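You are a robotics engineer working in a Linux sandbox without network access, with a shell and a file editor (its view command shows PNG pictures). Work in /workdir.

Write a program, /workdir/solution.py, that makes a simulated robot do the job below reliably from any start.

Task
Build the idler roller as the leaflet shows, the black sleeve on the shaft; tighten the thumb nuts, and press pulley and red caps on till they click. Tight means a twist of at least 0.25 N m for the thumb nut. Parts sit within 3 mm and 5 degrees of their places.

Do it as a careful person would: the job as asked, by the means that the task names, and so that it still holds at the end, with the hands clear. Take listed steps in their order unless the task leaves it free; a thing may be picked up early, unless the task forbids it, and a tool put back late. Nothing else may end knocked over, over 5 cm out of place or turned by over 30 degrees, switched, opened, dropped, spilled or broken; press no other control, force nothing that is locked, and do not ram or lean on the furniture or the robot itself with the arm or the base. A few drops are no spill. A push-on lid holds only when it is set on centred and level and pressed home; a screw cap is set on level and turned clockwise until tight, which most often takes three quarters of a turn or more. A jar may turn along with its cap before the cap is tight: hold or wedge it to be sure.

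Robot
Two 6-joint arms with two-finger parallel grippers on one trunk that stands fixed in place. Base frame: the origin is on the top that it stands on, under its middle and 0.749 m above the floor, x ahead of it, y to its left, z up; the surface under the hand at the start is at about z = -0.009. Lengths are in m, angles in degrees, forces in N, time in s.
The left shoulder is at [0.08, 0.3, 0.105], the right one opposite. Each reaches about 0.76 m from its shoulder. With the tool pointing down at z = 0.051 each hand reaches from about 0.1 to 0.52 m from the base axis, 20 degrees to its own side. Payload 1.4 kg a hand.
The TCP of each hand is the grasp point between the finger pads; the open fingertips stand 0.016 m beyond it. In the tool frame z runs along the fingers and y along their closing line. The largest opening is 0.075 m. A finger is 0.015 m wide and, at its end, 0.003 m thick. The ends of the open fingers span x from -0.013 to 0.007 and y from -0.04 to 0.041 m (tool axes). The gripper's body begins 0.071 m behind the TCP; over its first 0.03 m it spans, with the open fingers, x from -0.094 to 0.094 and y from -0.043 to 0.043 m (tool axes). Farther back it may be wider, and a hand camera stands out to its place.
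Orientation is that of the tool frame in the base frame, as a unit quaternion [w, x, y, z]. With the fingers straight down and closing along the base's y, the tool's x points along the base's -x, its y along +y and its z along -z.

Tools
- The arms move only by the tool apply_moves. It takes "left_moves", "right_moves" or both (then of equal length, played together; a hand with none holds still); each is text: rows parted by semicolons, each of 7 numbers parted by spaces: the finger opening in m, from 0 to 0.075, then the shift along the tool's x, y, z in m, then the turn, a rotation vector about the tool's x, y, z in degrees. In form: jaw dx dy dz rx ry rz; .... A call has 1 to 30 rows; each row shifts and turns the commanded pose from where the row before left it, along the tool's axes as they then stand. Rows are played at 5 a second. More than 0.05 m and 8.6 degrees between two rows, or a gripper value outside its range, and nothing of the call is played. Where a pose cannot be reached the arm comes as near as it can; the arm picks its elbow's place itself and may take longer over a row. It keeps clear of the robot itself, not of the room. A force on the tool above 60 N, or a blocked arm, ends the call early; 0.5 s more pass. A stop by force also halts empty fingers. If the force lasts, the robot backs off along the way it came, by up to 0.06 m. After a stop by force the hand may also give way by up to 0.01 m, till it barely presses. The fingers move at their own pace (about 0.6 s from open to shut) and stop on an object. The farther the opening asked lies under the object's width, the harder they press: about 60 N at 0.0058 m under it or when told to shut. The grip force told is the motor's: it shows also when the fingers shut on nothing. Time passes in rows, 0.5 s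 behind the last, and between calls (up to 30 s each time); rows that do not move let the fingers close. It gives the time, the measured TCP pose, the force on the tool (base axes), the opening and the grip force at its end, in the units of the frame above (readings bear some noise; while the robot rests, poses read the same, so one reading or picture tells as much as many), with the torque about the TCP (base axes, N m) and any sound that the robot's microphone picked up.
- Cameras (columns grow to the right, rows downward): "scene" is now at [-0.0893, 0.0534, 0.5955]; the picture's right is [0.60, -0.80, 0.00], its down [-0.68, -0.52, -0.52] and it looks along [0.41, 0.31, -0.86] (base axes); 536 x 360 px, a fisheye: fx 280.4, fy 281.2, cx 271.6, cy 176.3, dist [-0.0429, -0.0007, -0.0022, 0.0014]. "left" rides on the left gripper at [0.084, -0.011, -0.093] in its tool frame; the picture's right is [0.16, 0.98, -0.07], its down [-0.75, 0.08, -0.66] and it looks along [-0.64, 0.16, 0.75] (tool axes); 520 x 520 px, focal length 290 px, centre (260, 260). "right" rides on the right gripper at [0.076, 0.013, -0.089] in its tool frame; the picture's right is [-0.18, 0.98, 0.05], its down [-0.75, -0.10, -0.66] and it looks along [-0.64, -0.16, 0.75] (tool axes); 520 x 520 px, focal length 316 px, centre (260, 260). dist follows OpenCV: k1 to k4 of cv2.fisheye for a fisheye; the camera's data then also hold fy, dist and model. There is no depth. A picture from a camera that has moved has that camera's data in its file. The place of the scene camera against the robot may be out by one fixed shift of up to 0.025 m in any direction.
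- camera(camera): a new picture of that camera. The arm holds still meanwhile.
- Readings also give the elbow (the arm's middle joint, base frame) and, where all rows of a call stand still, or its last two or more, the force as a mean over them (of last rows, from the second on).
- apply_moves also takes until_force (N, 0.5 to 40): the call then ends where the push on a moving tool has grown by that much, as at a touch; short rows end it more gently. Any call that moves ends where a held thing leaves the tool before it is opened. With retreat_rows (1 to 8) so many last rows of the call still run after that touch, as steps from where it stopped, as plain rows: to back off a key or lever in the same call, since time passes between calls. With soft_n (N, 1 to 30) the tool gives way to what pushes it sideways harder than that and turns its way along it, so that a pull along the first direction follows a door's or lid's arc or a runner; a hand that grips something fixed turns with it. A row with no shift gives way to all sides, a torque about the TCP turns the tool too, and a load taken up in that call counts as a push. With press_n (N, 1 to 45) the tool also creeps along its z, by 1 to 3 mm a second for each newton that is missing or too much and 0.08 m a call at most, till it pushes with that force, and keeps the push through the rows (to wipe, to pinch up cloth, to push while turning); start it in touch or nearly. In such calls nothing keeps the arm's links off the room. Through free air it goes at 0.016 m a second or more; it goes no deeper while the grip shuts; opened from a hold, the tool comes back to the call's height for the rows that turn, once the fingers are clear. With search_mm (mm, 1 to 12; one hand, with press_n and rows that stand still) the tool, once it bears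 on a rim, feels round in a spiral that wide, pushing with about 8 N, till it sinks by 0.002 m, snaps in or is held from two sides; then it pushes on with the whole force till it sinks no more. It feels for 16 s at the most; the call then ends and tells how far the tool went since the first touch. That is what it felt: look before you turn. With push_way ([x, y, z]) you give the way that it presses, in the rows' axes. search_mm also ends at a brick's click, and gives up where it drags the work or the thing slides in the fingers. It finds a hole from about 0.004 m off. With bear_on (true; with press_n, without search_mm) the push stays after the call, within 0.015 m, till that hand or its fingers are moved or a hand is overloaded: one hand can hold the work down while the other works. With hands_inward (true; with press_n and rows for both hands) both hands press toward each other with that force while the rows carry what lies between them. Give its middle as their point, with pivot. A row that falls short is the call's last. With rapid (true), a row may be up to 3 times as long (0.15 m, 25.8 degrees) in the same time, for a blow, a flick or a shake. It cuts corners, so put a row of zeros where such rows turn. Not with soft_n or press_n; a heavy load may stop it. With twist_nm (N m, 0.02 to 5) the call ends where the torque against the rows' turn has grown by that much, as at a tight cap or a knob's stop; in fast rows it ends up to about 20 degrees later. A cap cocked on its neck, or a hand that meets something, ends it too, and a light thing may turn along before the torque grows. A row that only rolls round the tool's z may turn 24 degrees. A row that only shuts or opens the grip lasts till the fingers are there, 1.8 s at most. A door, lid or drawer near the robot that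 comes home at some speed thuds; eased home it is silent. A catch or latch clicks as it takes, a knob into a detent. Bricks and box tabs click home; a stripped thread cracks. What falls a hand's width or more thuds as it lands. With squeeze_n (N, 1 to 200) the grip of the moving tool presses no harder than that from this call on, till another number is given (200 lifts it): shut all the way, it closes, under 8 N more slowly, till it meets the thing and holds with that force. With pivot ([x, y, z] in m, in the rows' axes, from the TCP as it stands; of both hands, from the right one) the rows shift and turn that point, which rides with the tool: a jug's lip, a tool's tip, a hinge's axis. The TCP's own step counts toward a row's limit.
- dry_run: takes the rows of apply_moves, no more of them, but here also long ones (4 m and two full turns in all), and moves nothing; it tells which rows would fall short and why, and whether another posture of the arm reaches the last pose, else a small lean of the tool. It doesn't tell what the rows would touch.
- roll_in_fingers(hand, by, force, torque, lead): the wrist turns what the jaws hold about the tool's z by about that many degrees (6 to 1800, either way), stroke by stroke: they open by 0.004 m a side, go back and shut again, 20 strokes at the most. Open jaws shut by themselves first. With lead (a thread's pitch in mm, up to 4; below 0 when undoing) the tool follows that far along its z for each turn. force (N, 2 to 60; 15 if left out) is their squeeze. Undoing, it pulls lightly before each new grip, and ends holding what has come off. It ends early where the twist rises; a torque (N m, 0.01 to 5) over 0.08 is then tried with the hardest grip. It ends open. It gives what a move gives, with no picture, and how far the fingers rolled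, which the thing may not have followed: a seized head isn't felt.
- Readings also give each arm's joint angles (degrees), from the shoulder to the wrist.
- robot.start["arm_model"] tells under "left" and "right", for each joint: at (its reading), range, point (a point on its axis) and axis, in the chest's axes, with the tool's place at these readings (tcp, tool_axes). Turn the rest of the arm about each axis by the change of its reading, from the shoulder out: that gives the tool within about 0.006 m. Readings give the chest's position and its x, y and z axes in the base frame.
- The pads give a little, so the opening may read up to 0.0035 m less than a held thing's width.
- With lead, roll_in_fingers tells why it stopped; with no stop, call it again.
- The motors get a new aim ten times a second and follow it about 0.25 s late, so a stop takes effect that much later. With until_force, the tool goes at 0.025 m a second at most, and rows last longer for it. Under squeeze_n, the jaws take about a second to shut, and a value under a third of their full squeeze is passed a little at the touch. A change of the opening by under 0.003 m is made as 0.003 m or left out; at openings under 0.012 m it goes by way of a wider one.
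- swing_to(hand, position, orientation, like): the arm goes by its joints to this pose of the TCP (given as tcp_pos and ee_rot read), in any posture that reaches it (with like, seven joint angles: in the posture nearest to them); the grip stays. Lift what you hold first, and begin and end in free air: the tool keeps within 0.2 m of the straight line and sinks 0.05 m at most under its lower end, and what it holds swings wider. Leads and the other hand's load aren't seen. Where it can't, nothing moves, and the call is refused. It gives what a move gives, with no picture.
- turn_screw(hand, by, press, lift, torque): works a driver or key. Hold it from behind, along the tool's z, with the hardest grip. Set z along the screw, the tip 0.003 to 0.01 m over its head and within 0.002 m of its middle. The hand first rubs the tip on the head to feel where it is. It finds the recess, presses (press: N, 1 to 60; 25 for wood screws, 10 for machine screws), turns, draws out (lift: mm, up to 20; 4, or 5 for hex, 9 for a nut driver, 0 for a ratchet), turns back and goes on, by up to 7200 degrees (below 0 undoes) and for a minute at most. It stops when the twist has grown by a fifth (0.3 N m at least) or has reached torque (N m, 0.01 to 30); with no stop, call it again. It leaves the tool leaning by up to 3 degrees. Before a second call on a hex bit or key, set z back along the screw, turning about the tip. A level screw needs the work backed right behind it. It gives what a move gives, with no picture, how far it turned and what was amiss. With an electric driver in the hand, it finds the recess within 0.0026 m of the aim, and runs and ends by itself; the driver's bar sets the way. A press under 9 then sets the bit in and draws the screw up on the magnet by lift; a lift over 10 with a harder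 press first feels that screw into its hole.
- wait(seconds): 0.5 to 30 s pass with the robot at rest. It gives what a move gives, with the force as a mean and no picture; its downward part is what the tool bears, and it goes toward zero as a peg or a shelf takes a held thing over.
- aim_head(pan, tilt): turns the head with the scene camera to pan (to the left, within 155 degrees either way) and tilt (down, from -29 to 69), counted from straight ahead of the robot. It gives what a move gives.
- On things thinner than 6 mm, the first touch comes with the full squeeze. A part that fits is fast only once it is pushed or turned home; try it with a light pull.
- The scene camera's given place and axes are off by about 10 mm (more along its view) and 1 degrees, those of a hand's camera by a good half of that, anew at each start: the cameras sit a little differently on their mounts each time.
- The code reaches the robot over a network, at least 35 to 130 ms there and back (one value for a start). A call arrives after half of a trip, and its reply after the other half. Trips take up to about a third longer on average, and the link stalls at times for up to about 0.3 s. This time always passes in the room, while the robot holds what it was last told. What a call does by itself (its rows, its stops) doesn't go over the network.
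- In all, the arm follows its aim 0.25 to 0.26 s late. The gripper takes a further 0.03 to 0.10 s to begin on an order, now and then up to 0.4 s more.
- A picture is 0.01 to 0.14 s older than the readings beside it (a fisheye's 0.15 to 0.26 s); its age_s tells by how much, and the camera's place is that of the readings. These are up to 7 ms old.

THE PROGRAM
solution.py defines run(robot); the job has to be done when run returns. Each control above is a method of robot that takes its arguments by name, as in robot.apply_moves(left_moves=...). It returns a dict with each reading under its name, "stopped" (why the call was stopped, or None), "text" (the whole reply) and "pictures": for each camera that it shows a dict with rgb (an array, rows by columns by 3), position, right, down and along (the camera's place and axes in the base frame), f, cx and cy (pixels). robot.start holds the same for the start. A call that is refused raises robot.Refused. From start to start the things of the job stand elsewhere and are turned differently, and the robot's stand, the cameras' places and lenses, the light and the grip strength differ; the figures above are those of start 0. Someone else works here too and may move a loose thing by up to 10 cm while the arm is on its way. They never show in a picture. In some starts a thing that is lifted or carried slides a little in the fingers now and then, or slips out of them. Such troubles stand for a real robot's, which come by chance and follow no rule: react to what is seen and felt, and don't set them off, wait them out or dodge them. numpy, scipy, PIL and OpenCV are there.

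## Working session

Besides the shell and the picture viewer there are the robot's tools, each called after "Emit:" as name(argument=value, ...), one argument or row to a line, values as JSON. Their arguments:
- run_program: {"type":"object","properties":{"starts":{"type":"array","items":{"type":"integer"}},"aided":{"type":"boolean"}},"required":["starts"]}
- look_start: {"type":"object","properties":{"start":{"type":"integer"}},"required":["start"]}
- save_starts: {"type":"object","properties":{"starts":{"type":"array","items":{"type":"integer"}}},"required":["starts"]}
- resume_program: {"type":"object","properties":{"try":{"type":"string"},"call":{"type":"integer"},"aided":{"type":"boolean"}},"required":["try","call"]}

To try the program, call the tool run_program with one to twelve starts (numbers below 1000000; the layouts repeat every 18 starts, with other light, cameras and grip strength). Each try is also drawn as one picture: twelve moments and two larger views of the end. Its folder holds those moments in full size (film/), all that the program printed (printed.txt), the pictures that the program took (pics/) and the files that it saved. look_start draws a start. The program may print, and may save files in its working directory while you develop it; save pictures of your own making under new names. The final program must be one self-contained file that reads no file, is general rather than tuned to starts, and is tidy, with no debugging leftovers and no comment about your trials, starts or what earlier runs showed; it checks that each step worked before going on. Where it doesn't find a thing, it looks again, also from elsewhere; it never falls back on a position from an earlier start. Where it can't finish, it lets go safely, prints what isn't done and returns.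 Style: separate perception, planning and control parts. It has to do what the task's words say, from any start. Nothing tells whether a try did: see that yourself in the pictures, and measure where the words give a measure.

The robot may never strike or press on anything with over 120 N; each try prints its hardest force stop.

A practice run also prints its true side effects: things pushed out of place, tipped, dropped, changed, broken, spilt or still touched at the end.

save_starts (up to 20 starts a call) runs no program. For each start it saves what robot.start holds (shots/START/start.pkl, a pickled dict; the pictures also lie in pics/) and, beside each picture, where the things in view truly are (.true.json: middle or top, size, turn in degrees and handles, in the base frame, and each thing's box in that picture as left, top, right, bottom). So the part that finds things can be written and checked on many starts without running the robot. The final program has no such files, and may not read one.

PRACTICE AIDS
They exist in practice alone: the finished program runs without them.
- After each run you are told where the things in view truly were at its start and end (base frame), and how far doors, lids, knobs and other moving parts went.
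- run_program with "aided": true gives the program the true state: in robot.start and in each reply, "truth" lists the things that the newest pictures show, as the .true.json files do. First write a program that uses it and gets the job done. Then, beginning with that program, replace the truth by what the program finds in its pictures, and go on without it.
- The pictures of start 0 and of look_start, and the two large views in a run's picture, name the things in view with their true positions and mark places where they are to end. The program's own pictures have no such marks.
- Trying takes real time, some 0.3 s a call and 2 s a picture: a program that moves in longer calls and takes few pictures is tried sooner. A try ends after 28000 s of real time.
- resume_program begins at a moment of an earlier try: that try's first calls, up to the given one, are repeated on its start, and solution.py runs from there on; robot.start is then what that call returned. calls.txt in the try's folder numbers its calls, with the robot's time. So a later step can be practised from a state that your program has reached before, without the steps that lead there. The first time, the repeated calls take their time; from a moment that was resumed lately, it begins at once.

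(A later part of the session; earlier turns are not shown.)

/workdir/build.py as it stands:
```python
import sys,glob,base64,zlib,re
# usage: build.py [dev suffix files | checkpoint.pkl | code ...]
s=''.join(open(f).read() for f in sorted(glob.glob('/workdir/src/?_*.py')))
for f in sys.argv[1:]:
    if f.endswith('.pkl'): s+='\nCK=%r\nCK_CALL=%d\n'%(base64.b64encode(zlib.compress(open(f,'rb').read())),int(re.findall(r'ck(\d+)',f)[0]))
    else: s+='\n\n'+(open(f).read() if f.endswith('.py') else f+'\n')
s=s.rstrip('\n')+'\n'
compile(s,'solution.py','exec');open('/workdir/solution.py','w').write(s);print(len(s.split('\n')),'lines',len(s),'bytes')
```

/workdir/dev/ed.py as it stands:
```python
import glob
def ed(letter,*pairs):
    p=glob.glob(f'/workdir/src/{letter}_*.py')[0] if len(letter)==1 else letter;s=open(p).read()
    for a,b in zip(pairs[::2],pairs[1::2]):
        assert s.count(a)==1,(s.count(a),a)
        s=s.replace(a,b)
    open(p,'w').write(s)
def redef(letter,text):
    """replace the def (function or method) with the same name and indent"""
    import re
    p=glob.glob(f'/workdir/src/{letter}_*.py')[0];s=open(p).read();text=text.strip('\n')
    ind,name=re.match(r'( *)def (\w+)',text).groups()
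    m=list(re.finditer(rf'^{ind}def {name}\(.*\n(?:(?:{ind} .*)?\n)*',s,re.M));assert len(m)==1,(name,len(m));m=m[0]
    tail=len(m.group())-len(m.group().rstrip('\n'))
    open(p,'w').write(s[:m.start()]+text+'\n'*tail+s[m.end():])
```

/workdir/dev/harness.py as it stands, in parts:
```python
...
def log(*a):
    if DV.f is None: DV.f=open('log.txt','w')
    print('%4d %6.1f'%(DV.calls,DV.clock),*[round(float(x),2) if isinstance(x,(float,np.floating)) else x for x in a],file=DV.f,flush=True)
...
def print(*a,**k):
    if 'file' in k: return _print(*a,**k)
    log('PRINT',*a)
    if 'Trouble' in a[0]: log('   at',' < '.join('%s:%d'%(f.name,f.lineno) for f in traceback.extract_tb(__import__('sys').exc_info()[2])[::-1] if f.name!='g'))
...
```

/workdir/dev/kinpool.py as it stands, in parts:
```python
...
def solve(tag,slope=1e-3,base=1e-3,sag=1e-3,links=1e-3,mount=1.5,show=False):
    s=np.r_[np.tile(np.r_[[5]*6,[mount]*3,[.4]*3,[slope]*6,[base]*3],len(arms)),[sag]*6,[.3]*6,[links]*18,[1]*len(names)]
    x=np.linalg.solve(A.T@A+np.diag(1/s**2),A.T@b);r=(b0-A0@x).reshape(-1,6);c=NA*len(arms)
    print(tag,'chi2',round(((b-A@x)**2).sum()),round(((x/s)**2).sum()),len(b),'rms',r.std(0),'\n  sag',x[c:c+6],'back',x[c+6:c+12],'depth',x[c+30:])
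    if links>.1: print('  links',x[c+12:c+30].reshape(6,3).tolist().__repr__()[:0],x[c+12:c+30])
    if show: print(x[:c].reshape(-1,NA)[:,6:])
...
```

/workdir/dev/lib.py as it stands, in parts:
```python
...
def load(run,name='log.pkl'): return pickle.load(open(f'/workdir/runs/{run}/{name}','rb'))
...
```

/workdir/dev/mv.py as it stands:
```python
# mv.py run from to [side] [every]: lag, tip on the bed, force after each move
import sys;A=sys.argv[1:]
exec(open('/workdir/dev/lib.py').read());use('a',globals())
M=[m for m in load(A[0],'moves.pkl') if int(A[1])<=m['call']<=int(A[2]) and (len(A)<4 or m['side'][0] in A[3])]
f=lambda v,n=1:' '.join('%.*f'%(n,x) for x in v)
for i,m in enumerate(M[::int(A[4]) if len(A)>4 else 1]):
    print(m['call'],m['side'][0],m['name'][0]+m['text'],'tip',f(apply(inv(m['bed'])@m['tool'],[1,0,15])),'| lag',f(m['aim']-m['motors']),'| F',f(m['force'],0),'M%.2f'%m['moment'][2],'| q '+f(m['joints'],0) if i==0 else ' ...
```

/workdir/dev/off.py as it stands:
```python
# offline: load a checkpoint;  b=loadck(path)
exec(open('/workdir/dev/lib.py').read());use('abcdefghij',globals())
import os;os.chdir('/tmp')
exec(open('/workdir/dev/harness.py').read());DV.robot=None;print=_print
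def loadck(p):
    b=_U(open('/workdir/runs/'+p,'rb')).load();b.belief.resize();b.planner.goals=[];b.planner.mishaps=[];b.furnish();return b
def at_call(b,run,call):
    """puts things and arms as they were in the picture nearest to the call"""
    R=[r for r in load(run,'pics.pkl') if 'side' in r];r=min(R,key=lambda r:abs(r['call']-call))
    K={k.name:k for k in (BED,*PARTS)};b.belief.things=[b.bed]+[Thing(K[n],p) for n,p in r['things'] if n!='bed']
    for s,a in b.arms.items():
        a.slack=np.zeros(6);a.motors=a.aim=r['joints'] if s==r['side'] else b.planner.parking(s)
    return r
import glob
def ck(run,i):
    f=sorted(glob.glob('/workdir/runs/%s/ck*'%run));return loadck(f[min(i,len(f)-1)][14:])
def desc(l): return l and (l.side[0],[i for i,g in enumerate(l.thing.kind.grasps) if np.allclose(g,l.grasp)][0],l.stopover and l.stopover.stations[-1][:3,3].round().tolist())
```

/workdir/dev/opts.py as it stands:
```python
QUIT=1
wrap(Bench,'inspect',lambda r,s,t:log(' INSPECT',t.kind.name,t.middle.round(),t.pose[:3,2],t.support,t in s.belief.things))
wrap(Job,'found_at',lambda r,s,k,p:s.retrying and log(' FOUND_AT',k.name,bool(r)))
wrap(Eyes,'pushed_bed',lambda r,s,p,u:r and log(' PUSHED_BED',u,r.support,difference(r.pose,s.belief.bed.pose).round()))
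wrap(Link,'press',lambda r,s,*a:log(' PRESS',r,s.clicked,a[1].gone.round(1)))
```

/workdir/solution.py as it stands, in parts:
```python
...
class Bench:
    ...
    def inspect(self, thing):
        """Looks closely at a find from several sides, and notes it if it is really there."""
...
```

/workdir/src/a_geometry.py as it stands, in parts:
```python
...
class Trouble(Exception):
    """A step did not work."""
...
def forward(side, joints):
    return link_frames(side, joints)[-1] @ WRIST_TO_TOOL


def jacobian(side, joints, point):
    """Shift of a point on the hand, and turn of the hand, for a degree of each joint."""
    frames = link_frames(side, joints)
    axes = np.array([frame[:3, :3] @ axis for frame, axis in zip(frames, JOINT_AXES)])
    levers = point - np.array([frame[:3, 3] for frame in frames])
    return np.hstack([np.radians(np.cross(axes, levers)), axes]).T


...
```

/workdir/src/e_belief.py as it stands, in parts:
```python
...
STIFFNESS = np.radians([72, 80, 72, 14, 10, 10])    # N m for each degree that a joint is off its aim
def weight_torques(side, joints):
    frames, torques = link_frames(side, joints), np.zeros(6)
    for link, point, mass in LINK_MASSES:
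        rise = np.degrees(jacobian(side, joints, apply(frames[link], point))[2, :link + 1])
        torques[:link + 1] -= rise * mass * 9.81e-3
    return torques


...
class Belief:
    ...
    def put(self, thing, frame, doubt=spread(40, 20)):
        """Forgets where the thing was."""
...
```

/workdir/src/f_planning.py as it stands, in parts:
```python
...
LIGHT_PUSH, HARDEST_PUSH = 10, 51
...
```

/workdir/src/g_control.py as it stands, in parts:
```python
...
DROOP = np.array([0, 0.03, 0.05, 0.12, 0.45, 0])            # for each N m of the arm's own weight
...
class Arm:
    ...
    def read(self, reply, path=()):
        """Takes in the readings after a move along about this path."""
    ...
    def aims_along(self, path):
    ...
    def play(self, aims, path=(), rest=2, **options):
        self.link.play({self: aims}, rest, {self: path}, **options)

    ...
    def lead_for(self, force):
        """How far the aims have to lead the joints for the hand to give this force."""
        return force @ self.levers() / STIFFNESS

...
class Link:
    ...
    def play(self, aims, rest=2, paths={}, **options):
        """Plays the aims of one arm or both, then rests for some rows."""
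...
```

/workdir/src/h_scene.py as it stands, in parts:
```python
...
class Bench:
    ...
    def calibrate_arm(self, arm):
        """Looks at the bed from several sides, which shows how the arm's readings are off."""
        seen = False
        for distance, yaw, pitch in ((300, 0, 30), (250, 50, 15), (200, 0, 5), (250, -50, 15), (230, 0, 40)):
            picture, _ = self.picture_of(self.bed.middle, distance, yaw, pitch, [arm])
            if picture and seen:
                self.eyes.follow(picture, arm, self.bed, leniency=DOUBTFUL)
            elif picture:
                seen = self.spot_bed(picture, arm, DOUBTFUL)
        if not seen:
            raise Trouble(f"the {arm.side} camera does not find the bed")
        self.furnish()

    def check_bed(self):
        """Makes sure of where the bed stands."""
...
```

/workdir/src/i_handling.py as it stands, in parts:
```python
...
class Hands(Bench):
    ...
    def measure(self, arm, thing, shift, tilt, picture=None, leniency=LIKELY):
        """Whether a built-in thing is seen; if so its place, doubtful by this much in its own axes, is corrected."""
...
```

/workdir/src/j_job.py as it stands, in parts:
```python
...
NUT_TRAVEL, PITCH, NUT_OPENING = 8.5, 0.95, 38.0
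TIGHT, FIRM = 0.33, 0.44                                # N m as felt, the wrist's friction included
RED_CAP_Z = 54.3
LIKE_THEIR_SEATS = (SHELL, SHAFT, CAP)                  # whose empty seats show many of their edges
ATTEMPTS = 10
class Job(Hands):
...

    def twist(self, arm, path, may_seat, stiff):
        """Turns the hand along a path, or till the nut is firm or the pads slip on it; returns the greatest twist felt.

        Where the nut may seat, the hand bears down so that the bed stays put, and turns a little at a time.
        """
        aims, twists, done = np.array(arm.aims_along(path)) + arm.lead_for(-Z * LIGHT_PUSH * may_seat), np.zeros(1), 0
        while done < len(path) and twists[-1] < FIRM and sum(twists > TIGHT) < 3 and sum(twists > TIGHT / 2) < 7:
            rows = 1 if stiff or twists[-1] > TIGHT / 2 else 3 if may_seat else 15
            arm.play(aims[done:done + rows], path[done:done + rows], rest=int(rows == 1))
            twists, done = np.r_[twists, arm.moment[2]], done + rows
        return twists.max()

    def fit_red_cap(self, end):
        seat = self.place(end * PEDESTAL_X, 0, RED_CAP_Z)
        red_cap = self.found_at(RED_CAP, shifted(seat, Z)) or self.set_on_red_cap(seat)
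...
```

```bash
cd /workdir && cat src/g_control.py
```

```text
# ======================================================================================
# Control
# ======================================================================================

READING_SIGNS = {"left": (-1, 1, 1, 1, 1, 1), "right": (1, 1, 1, 1, -1, -1)}
FRICTION = np.array([0.42, 0.24, 0.25, 0.66, 0.73, 0.76])   # by which a joint trails its aim,
GRIND = np.array([0, 0.122, 0.132, 0.32, 0.6, 0])           # and more for each N m that it bears
DROOP = np.array([0, 0.03, 0.05, 0.12, 0.45, 0])            # for each N m of the arm's own weight
BACKLASH = np.array([0.2, 0.04, 0.01, 0.05, 0.14, 0.15])
SHOULDER = np.eye(6)[1]
BUCKLING_FORCE = 70.0                                       # at which the wrist would give way sideways
SCATTER = np.array([0.13, 0.19, 0.22, 0.19, 0.13, 0.19])   # of where a joint comes to rest


class Arm:
    """One arm, steered joint by joint: each aim leads its joint by what friction holds it back."""

    def __init__(self, link, side, belief):
        self.link, self.side, self.belief = link, side, belief
        self.held = {}                  # thing -> its fit in the tool frame
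        self.slack = np.zeros(6)        # where each joint stands in its backlash, from -1 to 1
        self.load = 0.0                 # N, borne while the fingers grip
        self.friction = np.zeros(6)     # what a joint is found to trail more than usual,
        self.bias = np.zeros(6)         # and more going forward but less going back
        self.motors = self.motor_angles(link.robot.start)
        self.read(link.robot.start)
        self.aim, self.opening = self.motors, WIDE_OPEN

    @property
    def joints(self):
        return self.motors - BACKLASH * self.slack

    @property
    def tool(self):
        return self.belief.tool(self.side, self.joints)

    def burden(self, joints):
        """How far friction holds each joint back, and how far weight pulls it off its aim."""
        load = self.load * (self.opening == 0 and self.width > 3)
        own = weight_torques(self.side, joints)
        extra = -load * self.belief.levers(self.side, joints, forward(self.side, joints)[:3, 3])[2]
        return FRICTION + self.friction + GRIND * abs(own + extra), DROOP * own + extra / STIFFNESS

    def trail(self, joints, way):
        friction, droop = self.burden(joints)
        return friction + way * (self.bias - droop)

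    def motor_angles(self, reply):
        """The joint readings, made finer with the tool's reading."""
        angles = np.array(reply[f"{self.side}_joint angles"])[[0, 1, 3, 4, 5, 6]]
        angles = (angles - [0, 0, 90, 90, 90, 0]) * READING_SIGNS[self.side]
        told = pose(np.array(reply[f"{self.side}_tcp_pos"]) * 1000,
                    Rotation.from_quat(np.roll(reply[f"{self.side}_ee_rot"], -1)).as_matrix())
        slopes = jacobian(self.side, angles, told[:3, 3])
        weighted = slopes.T @ np.linalg.inv(spread(0.1, 0.06))
        return angles + np.linalg.solve(weighted @ slopes + np.eye(6) / 0.03**2,
                                        weighted @ difference(told, forward(self.side, angles)))

    def read(self, reply, path=()):
        """Takes in the readings after a move along about this path."""
        motors = self.motor_angles(reply)
        steps = np.diff([self.joints, *(path if len(path) > 1 else [self.joints])], axis=0)
        shares = (abs(steps) + 1e-6) / (abs(steps) + 1e-6).sum(0)
        steps = steps + (motors - self.motors - steps.sum(0)) * shares
        for step in steps:
            self.slack = np.clip(self.slack + step / BACKLASH, -1, 1)
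        self.belief.arm_moved(self.side, abs(steps).sum(0))
        self.motors = motors
        self.width = reply[f"{self.side}_gripper_width"] * 1000
        self.moment = np.array(reply[f"{self.side}_moment"])

    def renew_aim(self):
        """In free air: tells the robot the aim outright, as stops and long rows of steps leave it a little off."""
        self.aim = np.clip(self.aim, JOINT_LOW + 2, JOINT_HIGH - 2)
        tool = forward(self.side, self.aim)
        self.link.call("swing_to", {self: ()}, hand=self.side, position=(tool[:3, 3] / 1000).tolist(),
                       orientation=np.roll(Rotation.from_matrix(tool[:3, :3]).as_quat(), 1).tolist())

    def rows_to(self, aim):
        aim = np.clip(aim, JOINT_LOW, JOINT_HIGH)
        step = inv(forward(self.side, self.aim)) @ forward(self.side, aim)
        if norm(step[:3, 3]) > 48 or norm(rotvec(step)) > 8.4 or abs(aim - self.aim).max() > 15:
            return self.rows_to((self.aim + aim) / 2) + self.rows_to(aim)
        self.aim = aim
        return [" ".join(f"{value:.6f}" for value in (self.opening / 1000, *step[:3, 3] / 1000, *rotvec(step)))]

    def aims_along(self, path):
        at, lead, aims = self.joints, self.aim - self.joints, []
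        for joints in path:
            moving, way = abs(joints - at) > 0.08, np.sign(joints - at)
            lead = np.where(moving, way * (self.trail(joints, way) + BACKLASH), lead)
            at = np.where(moving, joints, at)
            aims.append(at + lead)
        return aims

    def play(self, aims, path=(), rest=2, **options):
        self.link.play({self: aims}, rest, {self: path}, **options)

    def follow(self, path, rest=2):
        self.play(self.aims_along(path), path, rest)

    def glide(self, tool, step=10.0):
        """Moves the hand on a straight line."""
        self.follow([self.belief.joints(self.side, each) for each in line(self.tool, tool, step)])

    def sink(self, depth):
        """Lowers the hand by the shoulder alone, so that the other joints add no scatter."""
        step = SHOULDER * depth / -jacobian(self.side, self.joints, self.tool[:3, 3])[2, 1]
        self.follow(joint_path([self.joints, self.joints + step], 0.1 if depth > 0 else 0.4))

    def raised(self, frame, height):
        """The pose from which a carried pose sinks by this height to the frame."""
        shoulder = link_frames(self.side, self.joints + self.belief.values[self.side, "offsets"])[1]
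        axis, pivot = shoulder[:3, 1], shoulder[:3, 3]
        return turned(frame, axis * np.degrees(height / np.cross(axis, frame[:3, 3] - pivot)[2]), pivot)

    def levers(self, carried=np.eye(4)):
        return self.belief.levers(self.side, self.joints, (self.tool @ carried)[:3, 3])

    def lead_for(self, force):
        """How far the aims have to lead the joints for the hand to give this force."""
        return force @ self.levers() / STIFFNESS

    def set_jaws(self, opening, **options):
        rows = 2 + int(abs(opening - self.width) / 25)
        self.opening = float(np.clip(opening, 0, WIDE_OPEN))
        self.play([self.aim], rest=rows, **options)

    def misfit(self, goal, tolerances, carried):
        """The error of a pose that the hand carries, and the joints' effect on it, in tolerances."""
        frame = self.tool @ carried
        weights = np.kron(np.eye(2), goal[:3, :3].T) / np.array(tolerances)[:, None]
        true_joints = self.joints + self.belief.joint_errors(self.side, self.joints)
        return weights @ difference(goal, frame), weights @ jacobian(self.side, true_joints, frame[:3, 3])

    def settle(self, goal, tolerances, carried=np.eye(4), tries=8):
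        """Nudges as few joints as will do, till the carried pose is at the goal (tolerances in its axes)."""
        for _ in range(tries):
            error, slopes = self.misfit(goal, tolerances, carried)
            if norm(error) < 1:
                return True
            self.nudge(best_nudge(error, slopes), free=True)
        return norm(self.misfit(goal, tolerances, carried)[0]) < 1

    def nudge(self, step, free=False):
        way, before = np.sign(step), self.motors
        trail, ahead = self.trail(self.joints, way), way * (self.aim - self.motors)
        lead = np.maximum(trail, (trail + 2 * ahead) / 3)
        self.play([np.where(way == 0, self.aim, self.joints + step + way * (lead + BACKLASH))])
        went = way * (self.motors - before) > 0.05
        trailing = np.clip(way * (self.aim - self.motors) - trail, -0.4, 0.4)
        if free:
            self.friction = np.clip(self.friction + 0.06 * went * trailing, -0.18, 0.25)
            self.bias = np.clip(self.bias + 0.2 * went * trailing * way, -0.6, 0.6)


def best_nudge(error, slopes):
    """The joint steps that leave the least error to be expected, as each moved joint adds its scatter."""
    options = []
    for chosen in list(itertools.product((0, 1), repeat=6))[1:]:
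        used = slopes * chosen
        step = np.linalg.solve(used.T @ used + 0.02 * np.eye(6), used.T @ error)
        left = error - used @ step
        options.append((left @ left + 0.02 * step @ step + 0.4 * np.sum((used * SCATTER)**2), step))
    useful = [option for option in options if norm(error - slopes @ option[1]) < max(0.8, 0.5 * norm(error))]
    return min(useful or options, key=lambda option: option[0])[1]


class Push:
    """A hand that stands in touch at a pose which it carries, and pushes as the aims lead its joints."""

    def __init__(self, arm, carried, way):
        self.arm, self.tool, self.carried, self.way = arm, arm.tool, carried, way
        self.levers = arm.levers(carried)
        self.steering = np.zeros(3)     # force that keeps the hand from drifting

    @property
    def gone(self):
        return ((self.arm.tool - self.tool) @ self.carried)[:3, 3]

    @property
    def drift(self):
        return self.gone - self.way * (self.gone @ self.way)

    def aim(self, force, aside=0, shift=0):
        """The aim for a force along the way and another aside, with the hand shifted from where it began."""
        force = self.way * force + aside + self.steering
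        joints = self.arm.belief.joints(self.arm.side, shifted(self.tool, shift))
        friction, droop = self.arm.burden(joints)
        return joints + force @ self.levers / STIFFNESS + SHOULDER * friction * np.clip(-force[2] / 2.5, -1, 1) - droop

    def steer(self, shift, force):
        """Adds the force that shifts the hand by this much; the harder it pushes, the more easily it gives."""
        compliance = np.radians(self.levers / STIFFNESS) @ self.levers.T * 1000
        self.steering = self.steering + np.linalg.solve(compliance, shift) * (1 - force / BUCKLING_FORCE)


class Link:
    """The way to the robot: it plays the arms' aims, keeps their readings fresh and listens for a click."""

    def __init__(self, robot, belief):
        self.robot, self.clicked = robot, False
        self.arms = {side: Arm(self, side, belief) for side in SIDES}

    def call(self, name, paths, **arguments):
        """Makes a call that moves some arms along about these paths."""
        try:
            reply = getattr(self.robot, name)(**arguments)
            problem = reply["stopped"] or ("out of reach" in reply["text"] and "a pose was out of reach")
        except self.robot.Refused as refusal:
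            reply, problem = self.robot.wait(seconds=0.5), str(refusal)
        self.clicked |= bool(re.search("heard:.*(snap|click)", reply["text"]))
        for arm in self.arms.values():
            arm.read(reply, () if problem else paths.get(arm, ()))
        if problem:
            for arm in paths:
                arm.aim = arm.motors
            raise Trouble(problem)

    def play(self, aims, rest=2, paths={}, **options):
        """Plays the aims of one arm or both, then rests for some rows."""
        rows = {arm: [row for aim in aims[arm] for row in arm.rows_to(aim)] for arm in aims}
        count = max(map(len, rows.values())) + rest
        for arm in rows:
            rows[arm] += arm.rows_to(arm.aim) * (count - len(rows[arm]))
        for first in range(0, count, 30):
            moves = {f"{arm.side}_moves": ";".join(rows[arm][first:first + 30]) for arm in rows}
            self.call("apply_moves", {arm: paths.get(arm, ())[first:first + 30] for arm in rows}, **moves, **options)

    def ramp(self, aims, rows=4):
        self.play({arm: np.linspace(arm.aim, aim, rows + 1)[1:] for arm, aim in aims.items()})

    def relax(self, *arms):
        """Takes the push off hands that stand in touch."""
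        self.play({arm: [arm.motors - arm.burden(arm.joints)[1]] for arm in arms}, rest=0)

    def wriggle(self, pushes, force, offsets, done):
        """Keeps pushing while the first hand feels its way from offset to offset, till something is done."""
        feeler, drag = pushes[0], 1.2
        if not done():
            self.ramp({push.arm: push.aim(force) for push in pushes})
        for offset in offsets:
            if done():
                return True
            way = unit(offset - feeler.drift)
            self.ramp({feeler.arm: feeler.aim(force, way * drag, offset)}, rows=3)
            drag = np.clip(drag + 0.2 * (offset - feeler.drift) @ way, 0.5, 4)
        return done()

    def press(self, travel, push, *backing):
        """Pushes ever harder till a click is heard or a hand slips or is stopped, then eases off.

        A backing hand stands its ground. Returns the greatest force.
        """
        pushes = (push, *backing)
        with contextlib.suppress(Trouble):
            for force in range(3, HARDEST_PUSH + 1, 3):
                self.ramp({each.arm: each.aim(force, shift=each.way * 3) for each in pushes}, rows=2)
                if self.clicked or push.gone @ push.way > travel or max(norm(each.drift) for each in pushes) > 8:
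                    break
                push.steer(-push.drift, force)
                for each in backing:
                    each.steer(each.way * (2 + force / 15) - each.gone, force)
        self.ramp({each.arm: each.aim(0, -each.steering) for each in pushes}, rows=10)
        return force
```

```bash
cd /workdir && grep -n "STIFFNESS =" src/*.py; grep -n "def levers" -A6 src/e_*.py; grep -n "def jacobian" -A10 src/a_*.py; grep -n "DV.moves.append" dev/harness.py | cut -c180-400; cat > /tmp/tw.py <<'EOF'
exec(open('/workdir/dev/off.py').read())
import re
def est(m):
    s,q=m['side'],m['joints'];own=weight_torques(s,q)
    lag=m['aim']-m['motors']+DROOP*own
    J=jacobian(s,q,forward(s,q)[:3,3]).copy();J[:3]*=np.degrees(1)/1000
    return -np.linalg.solve(J.T,STIFFNESS*lag)[5]
for pre in sys.argv[1:]:
  for d in sorted(glob.glob('/workdir/runs/'+pre+'*')):
    run=d[14:];P=load(run,'pics.pkl');M=load(run,'moves.pkl')
    Y=[(r['call'],t['yaw']) for r in P for t in r['truth'] if t['name']=='bearing bed']
    def yaw(c): 
        x=[y for k,y in Y if k>=c];return x[0] if x else Y[-1][1]
    L=open(d+'/log.txt').read().split('\n');g=None;out=''
    for l in L:
        if '== STEP' in l and 'nut' in l: out+='\n  '+l.split()[4]
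        if '  grip' in l: g=int(l.split()[0])
        if '  twist' in l:
            c=int(l.split()[0]);v=float(l.split()[3])
            if v>0.2:
                ms=[m for m in M if g<m['call']<=c and est(m)>0.15]
                y0=[y for k,y in Y if k<=g][-1]
                out+=' | '+' '.join('%d/%d'%(m['moment'][2]*100,est(m)*100) for m in ms)+' (%d)'%((yaw(c)-y0+90)%180-90)
    print(run,out)
EOF
python /tmp/tw.py 064 061 062
```

```text
src/e_belief.py:8:STIFFNESS = np.radians([72, 80, 72, 14, 10, 10])    # N m for each degree that a joint is off its aim
97:    def levers(self, side, joints, point):
98-        """The joints' torques (N m) for each newton of a force at this point of the hand."""
99-        stand = self.stand(side)
100-        slopes = jacobian(side, joints + self.joint_errors(side, joints), apply(inv(stand), point))
101-        return np.degrees(stand[:3, :3] @ slopes[:3]) / 1000
102-
103-    def arm_moved(self, side, travel):
150:def jacobian(side, joints, point):
151-    """Shift of a point on the hand, and turn of the hand, for a degree of each joint."""
152-    frames = link_frames(side, joints)
153-    axes = np.array([frame[:3, :3] @ axis for frame, axis in zip(frames, JOINT_AXES)])
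154-    levers = point - np.array([frame[:3, 3] for frame in frames])
155-    return np.hstack([np.radians(np.cross(axes, levers)), axes]).T
156-
157-
158-def inverse(side, tools):
159-    """Joint angles for a tool pose, or an array of poses; not a number where out of reach."""
160-    x, y, z = np.moveaxis((tools @ inv(WRIST_TO_TOOL))[..., :3, 3] - arm_base(side), -1, 0)
e=DV.last[a.side+'_force'],moment=a.moment,text=DV.last['text'][:0]+('J' if 'joints allow' in DV.last['text'] else ''),rows=k.get(a.side+'_moves','').count(';')+1))
064_start102 
  11 | 28/93 35/108 39/113 63/140 (0) | 23/84 34/112 28/98 33/123 34/127 39/128 (-25) | 40/159 38/148 48/163 (-25) | 60/142 (-13)
061_start102 
  11 | 38/93 44/98 (0) | 52/109 (0)
062_start109 
  10 | 3/56 4/77 13/58 3/57 8/34 9/70 4/81 17/109 32/112 25/96 37/92 49/111 (0) | 55/114 (0)
  11 | 6/79 7/76 6/56 5/54 6/39 5/66 6/80 19/106 33/84 53/99 (0) | 28/69 34/73 59/92 (0)
  12 | 5/79 5/77 5/70 10/55 8/46 5/74 4/86 22/100 25/90 38/112 48/125 (0) | 62/102 (0)
  13 | 33/88 49/105 (0) | 18/28 36/88 26/67 52/99 (0)
062_start111 
  10 | 9/78 3/76 6/68 4/55 7/47 4/82 6/120 14/138 52/165 (0) | 32/94 20/80 34/93 52/108 (1)
  11 | 2/90 2/84 6/83 8/47 7/45 4/58 5/90 3/89 19/101 36/103 46/117 (0) | 13/57 25/87 47/117 (0)
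  12 | 4/72 6/63 7/62 10/57 4/45 5/57 3/76 16/82 47/122 (0) | 37/88 28/76 28/81 53/95 (0)
  13 | 5/75 8/57 5/52 7/54 6/46 6/72 15/87 28/117 39/106 50/120 (0) | 28/67 20/66 38/78 52/96 (0)
062_start114 
  10 | 8/79 5/72 6/68 11/67 8/48 8/107 7/127 10/169 51/191 (0) | 54/134 (0)
  11 | 7/94 5/105 10/74 8/67 9/41 7/62 5/91 11/93 55/143 (0) | 56/139 (0)
  12 | 4/93 6/96 5/55 8/58 7/50 9/75 12/148 5/160 14/154 32/155 (0) | 56/156 (0) | 68/170 (0)
  13 | 8/76 6/71 6/64 11/59 51/88 (0) | 55/112 (0)
062_start115 
  10 | 6/64 2/81 7/66 7/59 11/51 48/91 (0) | 55/118 (0)
  11 | 7/78 43/120 52/108 (0) | 66/132 (0)
  12 | 4/79 16/92 49/123 (0) | 62/116 (0)
  13 | 7/97 37/123 49/111 (0) | 34/79 66/98 (0)
062_start116 
  10 | 10/163 10/131 7/136 9/85 25/78 39/60 52/74 (0) | 59/132 (0)
  11 | 5/139 6/127 5/138 7/105 8/53 6/45 15/54 56/81 (0) | 65/130 (0)
  12 | 6/115 3/108 10/100 6/78 6/56 4/60 10/53 13/52 17/64 23/55 34/74 (0) | 41/92 54/107 (0)
  13 | 7/80 3/86 10/78 6/69 5/52 7/56 8/65 7/61 12/61 31/98 (0) | 56/133 (0) | 71/118 (0)
062_start118 
  10 | 6/60 24/87 40/89 64/110 (0) | 22/66 68/116 (0)
  11 | 6/77 28/84 48/81 (0) | 24/49 56/84 (0)
  12 | 11/59 38/103 54/93 (0) | 64/98 (0)
  13 | 9/69 10/64 22/69 36/62 53/72 (0) | 57/97 (0)
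062_start120 
  10 | 6/72 6/79 8/71 5/52 5/42 32/71 44/68 (1) | 56/93 (-1)
  11 | -2/27 0/16 7/50 4/34 4/40 56/147 (-8) | 8/137 6/129 8/115 47/100 (0) | 56/139 (0)
  12 | 5/70 5/69 21/78 28/69 38/85 55/96 (0) | 16/21 60/120 (0)
  13
062_start122 
  10 | 5/75 7/76 8/69 8/57 9/30 8/73 21/103 33/84 43/93 46/107 (0) | 32/63 61/105 (0)
  11 | 6/83 8/78 7/74 8/35 9/26 7/51 2/58 5/56 27/70 48/70 (0) | 28/37 52/92 (-1)
  12 | 7/61 5/45 9/56 11/36 10/36 8/83 28/120 44/108 (0) | 55/88 (0)
  13 | 3/57 8/68 9/65 7/57 7/41 5/62 31/86 48/88 (0) | 30/29 52/92 (-2)
062_start123 
  10 | 8/92 8/84 4/83 7/42 5/41 8/87 8/99 24/118 42/112 26/115 48/140 (0) | 3/26 44/75 (-5)
  11 | 6/91 10/87 4/72 10/59 38/72 44/77 (-3) | 38/44 50/91 (-1)
  12 | 5/107 8/91 8/89 8/65 5/35 10/74 44/117 (0) | 13/20 51/91 (-1)
  13 | 8/66 3/72 5/64 11/59 50/85 (0) | 44/71 (-2)
062_start124 
  10 | 6/115 4/96 10/87 6/69 10/40 6/70 22/94 34/63 41/87 51/107 (0) | 57/98 (0)
  11 | 0/91 6/95 7/75 8/63 6/40 12/60 7/73 8/86 34/113 33/80 50/89 (-1) | 26/72 34/89 44/86 (0)
  12 | 8/39 22/57 33/50 50/63 (0) | 28/53 39/72 61/86 (0)
  13
062_start125 
  10 | 6/99 7/123 5/96 7/77 3/67 8/32 4/57 3/48 10/94 37/110 (0) | 25/88 48/96 (0)
  11 | 4/37 9/45 1/47 9/39 6/38 6/42 9/76 27/114 47/95 (-1) | 28/99 53/97 (0)
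  12 | 7/125 6/150 5/123 8/96 5/53 5/17 8/26 12/40 40/60 40/46 46/59 (0) | 8/30 28/82 53/127 (0)
  13 | 3/54 7/43 2/47 7/42 3/42 9/47 9/70 37/107 53/112 (0) | 37/82 55/114 (-3)
062_start138 
  10 | 4/132 7/116 11/83 5/57 10/28 36/73 51/82 (0) | 26/74 15/86 42/105 52/99 (-1)
  11 | 11/125 31/171 16/152 53/187 (0) | 53/114 (0)
  12 | 3/82 4/84 19/94 30/84 45/97 (0) | 28/73 20/67 35/90 51/97 (0)
  13
```

```bash
cd /workdir && cat > /tmp/e3.py <<'EOF'
exec(open('/workdir/dev/ed.py').read())
redef('j','''
    def twist(self, arm, path, may_seat, stiff):
        """Turns the hand along a path, or till the nut is firm or the pads slip on it; returns the greatest twist felt.

        Where the nut may seat, the hand turns a little at a time, and bears down so that the bed stays put.
        """
        aims, twists, done = np.array(arm.aims_along(path)), np.zeros(1), 0
        while done < len(path) and twists[-1] < FIRM and sum(twists > TIGHT) < 3 and sum(twists > TIGHT / 2) < 7:
            seated = stiff or twists[-1] > TIGHT / 2
            rows, push = (1, BEARING_DOWN) if seated else (3, LIGHT_PUSH) if may_seat else (15, 0)
            arm.play(aims[done:done + rows] + arm.lead_for(-Z * push), path[done:done + rows], rest=int(rows == 1))
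            twists, done = np.r_[twists, arm.moment[2]], done + rows
        return twists.max()
''')
ed('j','''TIGHT, FIRM = 0.33, 0.44                                # N m as felt, the wrist's friction included
''','''TIGHT, FIRM = 0.33, 0.44                                # N m as felt, the wrist's friction included
BEARING_DOWN = 22                                       # N, lest the bed turn along with a seated nut
''','''            if picture:
                self.measure(arm, nut, (0.2, 0.2, 3), 0.3, picture)
        raise Trouble("the nut does not run''','''            if picture and not self.measure(arm, nut, (0.2, 0.2, 3), 0.3, picture):
                self.check_bed()
        raise Trouble("the nut does not run''')
EOF
python /tmp/e3.py; python dev/wrap.py w; python build.py dev/harness.py dev/opts.py runs/058_start102/ck0693.pkl "STOP=12" "ATTEMPTS=3"
```

```text
3195 lines 449337 bytes
```

Emit:
resume_program(
  try="058_start102",
  call=693,
  aided=true,
)

```text
start 102: the program ran to its end; ended at 1582 s after 292 calls; force stops 0; side effects: none; picture: runs/065_start102/film.png
truly, at the start (base frame, m): bearing bed middle [0.243, -0.221, 0.025], turned -107.0 degrees; bearing shell middle [0.168, 0.14, 0.008], turned 84.0 degrees; bearing shell middle [0.195, 0.088, 0.007], turned 94.0 degrees; bearing shell middle [0.177, 0.04, 0.008], turned 67.0 degrees; bearing shell middle [0.22, -0.016, 0.008], turned -173.0 degrees; idler shaft middle [0.343, 0.072, 0.015], turned 4.0 degrees; roller sleeve middle [0.274, 0.113, 0.019], turned 4.0 degrees; bearing cap middle [0.301, -0.502, 0.012], turned 169.0 degrees; belt pulley middle [0.28, 0.011, 0.019], turned 4.0 degrees; thumb nut middle [0.186, -0.473, 0.01], turned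 63.0 degrees; thumb nut middle [0.178, -0.527, 0.01], turned 162.0 degrees; thumb nut middle [0.147, -0.614, 0.01], turned -49.0 degrees; idler roller leaflet middle [0.505, -0.395, 0.13], turned -94.0 degrees; idler shaft tray middle [0.264, 0.066, 0.008], turned -86.0 degrees; idler cap tray middle [0.23, -0.522, 0.003], turned -99.0 degrees
truly, at the end (base frame, m): bearing bed middle [0.241, -0.221, 0.025], turned -109.0 degrees; bearing shell middle [0.224, -0.27, 0.037], turned 71.0 degrees; bearing shell middle [0.259, -0.171, 0.037], turned -108.0 degrees; roller sleeve middle [0.241, -0.221, 0.029], turned 161.0 degrees; bearing cap middle [0.259, -0.171, 0.042], turned 71.0 degrees; bearing cap middle [0.224, -0.271, 0.042], turned -109.0 degrees; belt pulley middle [0.216, -0.293, 0.03], turned 161.0 degrees; thumb nut middle [0.198, -0.407, 0.01], turned 137.0 degrees; thumb nut middle [0.186, -0.473, 0.01], turned 63.0 degrees; thumb nut middle [0.249, -0.279, 0.051], turned 109.0 degrees; thumb nut middle [0.199, -0.262, 0.051], turned 66.0 degrees; idler cap tray middle [0.23, -0.522, 0.003], turned -99.0 degrees; idler roller leaflet middle [0.505, -0.395, 0.13], turned -94.0 degrees; idler shaft tray middle [0.264, 0.066, 0.008], turned -86.0 degrees
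```

```bash
cd /workdir && python /tmp/tw.py 065; python dev/mv.py 065_start102 960 990 r 1 | cut -c1-120; tail -8 runs/065_start102/log.txt | cut -c1-150
```

```text
065_start102 
  11 | 20/99 30/112 40/132 57/144 (0) | 47/107 (0)
960 r aJ tip 50.7 -27.9 57.3 | lag -0.0 -0.1 -0.2 -0.2 -0.2 0.0 | F 1 0 0 M-0.02 | q -27 -10 48 -18 22 -48
961 r aJ tip 54.4 -29.0 67.4 | lag 0.2 0.6 -0.7 0.5 -0.7 1.0 | F -3 -0 -1 M-0.05 
963 r aJ tip 53.2 -28.4 57.0 | lag 0.1 0.8 0.7 -1.0 0.9 0.7 | F 1 0 1 M-0.02 
964 r aJ tip 53.2 -28.4 57.0 | lag 0.1 0.8 0.7 -1.0 0.9 0.7 | F 0 -0 2 M0.02 
965 r aJ tip 52.9 -26.8 55.2 | lag -0.7 -0.3 1.5 -7.1 0.2 -1.3 | F 5 -0 8 M0.20 
966 r aJ tip 53.7 -26.0 54.2 | lag -0.6 0.7 2.3 -13.9 -2.5 -1.6 | F 4 1 18 M0.30 
967 r aJ tip 53.8 -26.3 53.9 | lag -0.7 0.7 2.4 -13.5 -3.4 -2.3 | F 4 1 18 M0.40 
968 r aJ tip 53.8 -26.4 53.9 | lag -0.8 0.8 2.4 -13.0 -4.3 -2.9 | F 4 -0 19 M0.58 
969 r aJ tip 52.3 -28.3 56.2 | lag -0.1 -0.0 -0.2 -0.3 -0.4 0.0 | F 0 -2 1 M0.05 
970 r aJ tip 52.3 -28.4 56.3 | lag -0.1 -0.0 -0.2 -0.4 -0.4 0.0 | F -1 1 -1 M0.02 
971 r s tip 52.3 -28.4 56.3 | lag -0.1 -0.1 -0.2 -0.4 -0.4 0.0 | F -0 1 -0 M-0.02 
972 r aJ tip 54.1 -28.9 65.9 | lag 0.1 0.8 -1.0 0.9 -0.7 1.0 | F -3 -0 -0 M-0.08 
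974 r aJ tip 53.2 -27.9 56.2 | lag 0.2 0.5 0.7 -0.9 -0.7 -1.0 | F 0 -1 1 M0.04 
975 r aJ tip 53.6 -28.9 57.5 | lag 0.1 -1.1 0.6 1.0 -0.7 -1.0 | F 3 1 -0 M0.05 
976 r aJ tip 53.6 -29.0 57.5 | lag 0.2 -1.1 0.6 1.0 -0.7 -1.0 | F 2 -1 0 M0.00 
977 r aJ tip 52.7 -26.9 55.1 | lag 0.1 0.9 2.2 -14.4 -0.6 1.6 | F 5 -0 19 M-0.09 
978 r aJ tip 53.5 -27.0 54.3 | lag -0.8 0.8 2.1 -14.0 -1.1 -2.8 | F 4 2 19 M0.47 
979 r aJ tip 53.5 -29.5 56.6 | lag -0.0 -0.1 -0.2 -0.5 -0.2 0.0 | F 2 1 2 M0.10 
980 r aJ tip 53.4 -29.4 56.7 | lag -0.0 -0.1 -0.2 -0.4 -0.3 -0.1 | F -0 0 -0 M0.00 
981 r aJ tip 53.4 -29.4 56.7 | lag -0.0 -0.1 -0.2 -0.4 -0.3 -0.1 | F 0 0 -1 M0.00 
982 r aJ tip 53.1 -28.6 84.5 | lag -0.1 -0.9 -1.3 1.2 -0.2 -0.1 | F -1 0 -2 M0.01 
983 r s tip 52.3 -26.8 85.0 | lag -0.1 -1.0 -0.9 -0.7 -0.2 -0.1 | F -1 -0 -2 M0.01 
984 r aJ tip 34.4 -13.1 99.9 | lag 0.3 -0.5 0.8 -0.7 -0.8 1.0 | F 2 1 2 M-0.09 
 983 1577.8  AIM right [-0.1 -0.9 -1.3  1.2 -0.2 -0.1] [-0.1 -1.  -0.9 -0.7 -0.2 -0.1]
 985 1581.5     p40 bed ok s0.80 v0.42 [-1.   0.4 -0.1  0.   0.   0.1] m1
 985 1581.5     p40 thumb nut ok s0.77 v1.00 [-0.1 -0.7 -1.   0.3  0.1  0. ] m1
 985 1581.5   measure True thumb nut [ 52.5 -25.9  43.3]
 985 1581.5   TRUTH thumb nut [ 52.4 -26.4  54. ] 66.0 0 belief [ 52.5 -25.9  52.6]
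 985 1581.5 == RESULT 11 True she[51.9 -0.1 40. ]/180 she[-53.1   0.7  40. ]/180 sle[ 0.  0. 32.]/90 cap[-53.1   0.7  45. ]/0 cap[52.8  0.2 45. ]/0 pu
 985 1581.5 == CHECKPOINT the near right thumb nut cpu 12.09
 985 1581.5 END cpu 12.09
```

```bash
cd /workdir && rm -rf src_v6 && cp -r src src_v6 && python build.py && python dev/unused.py; awk 'length>120' solution.py | wc -l; grep -n "truth\|open(\|pickle" solution.py; head -32 solution.py
```

```text
3044 lines 154807 bytes
def run
0
"""Builds the idler roller with two arms, guided by the hand cameras.

Lengths are in mm and angles in degrees; poses are 4 x 4 matrices in the base frame.
The file has five parts: models, perception, planning, control and the job.
"""
import contextlib
import functools
import itertools
import re
from collections.abc import Callable
from dataclasses import dataclass

import cv2
import numpy as np
from numpy.lib.stride_tricks import sliding_window_view
from scipy.linalg import block_diag
from scipy.spatial.distance import cdist
from scipy.spatial.transform import Rotation

cv2.setNumThreads(1)


class Trouble(Exception):
    """A step did not work."""


class NoWay(Trouble):
    """An arm cannot get to where it should go, and has not set out."""


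# ======================================================================================
# Models: geometry
```

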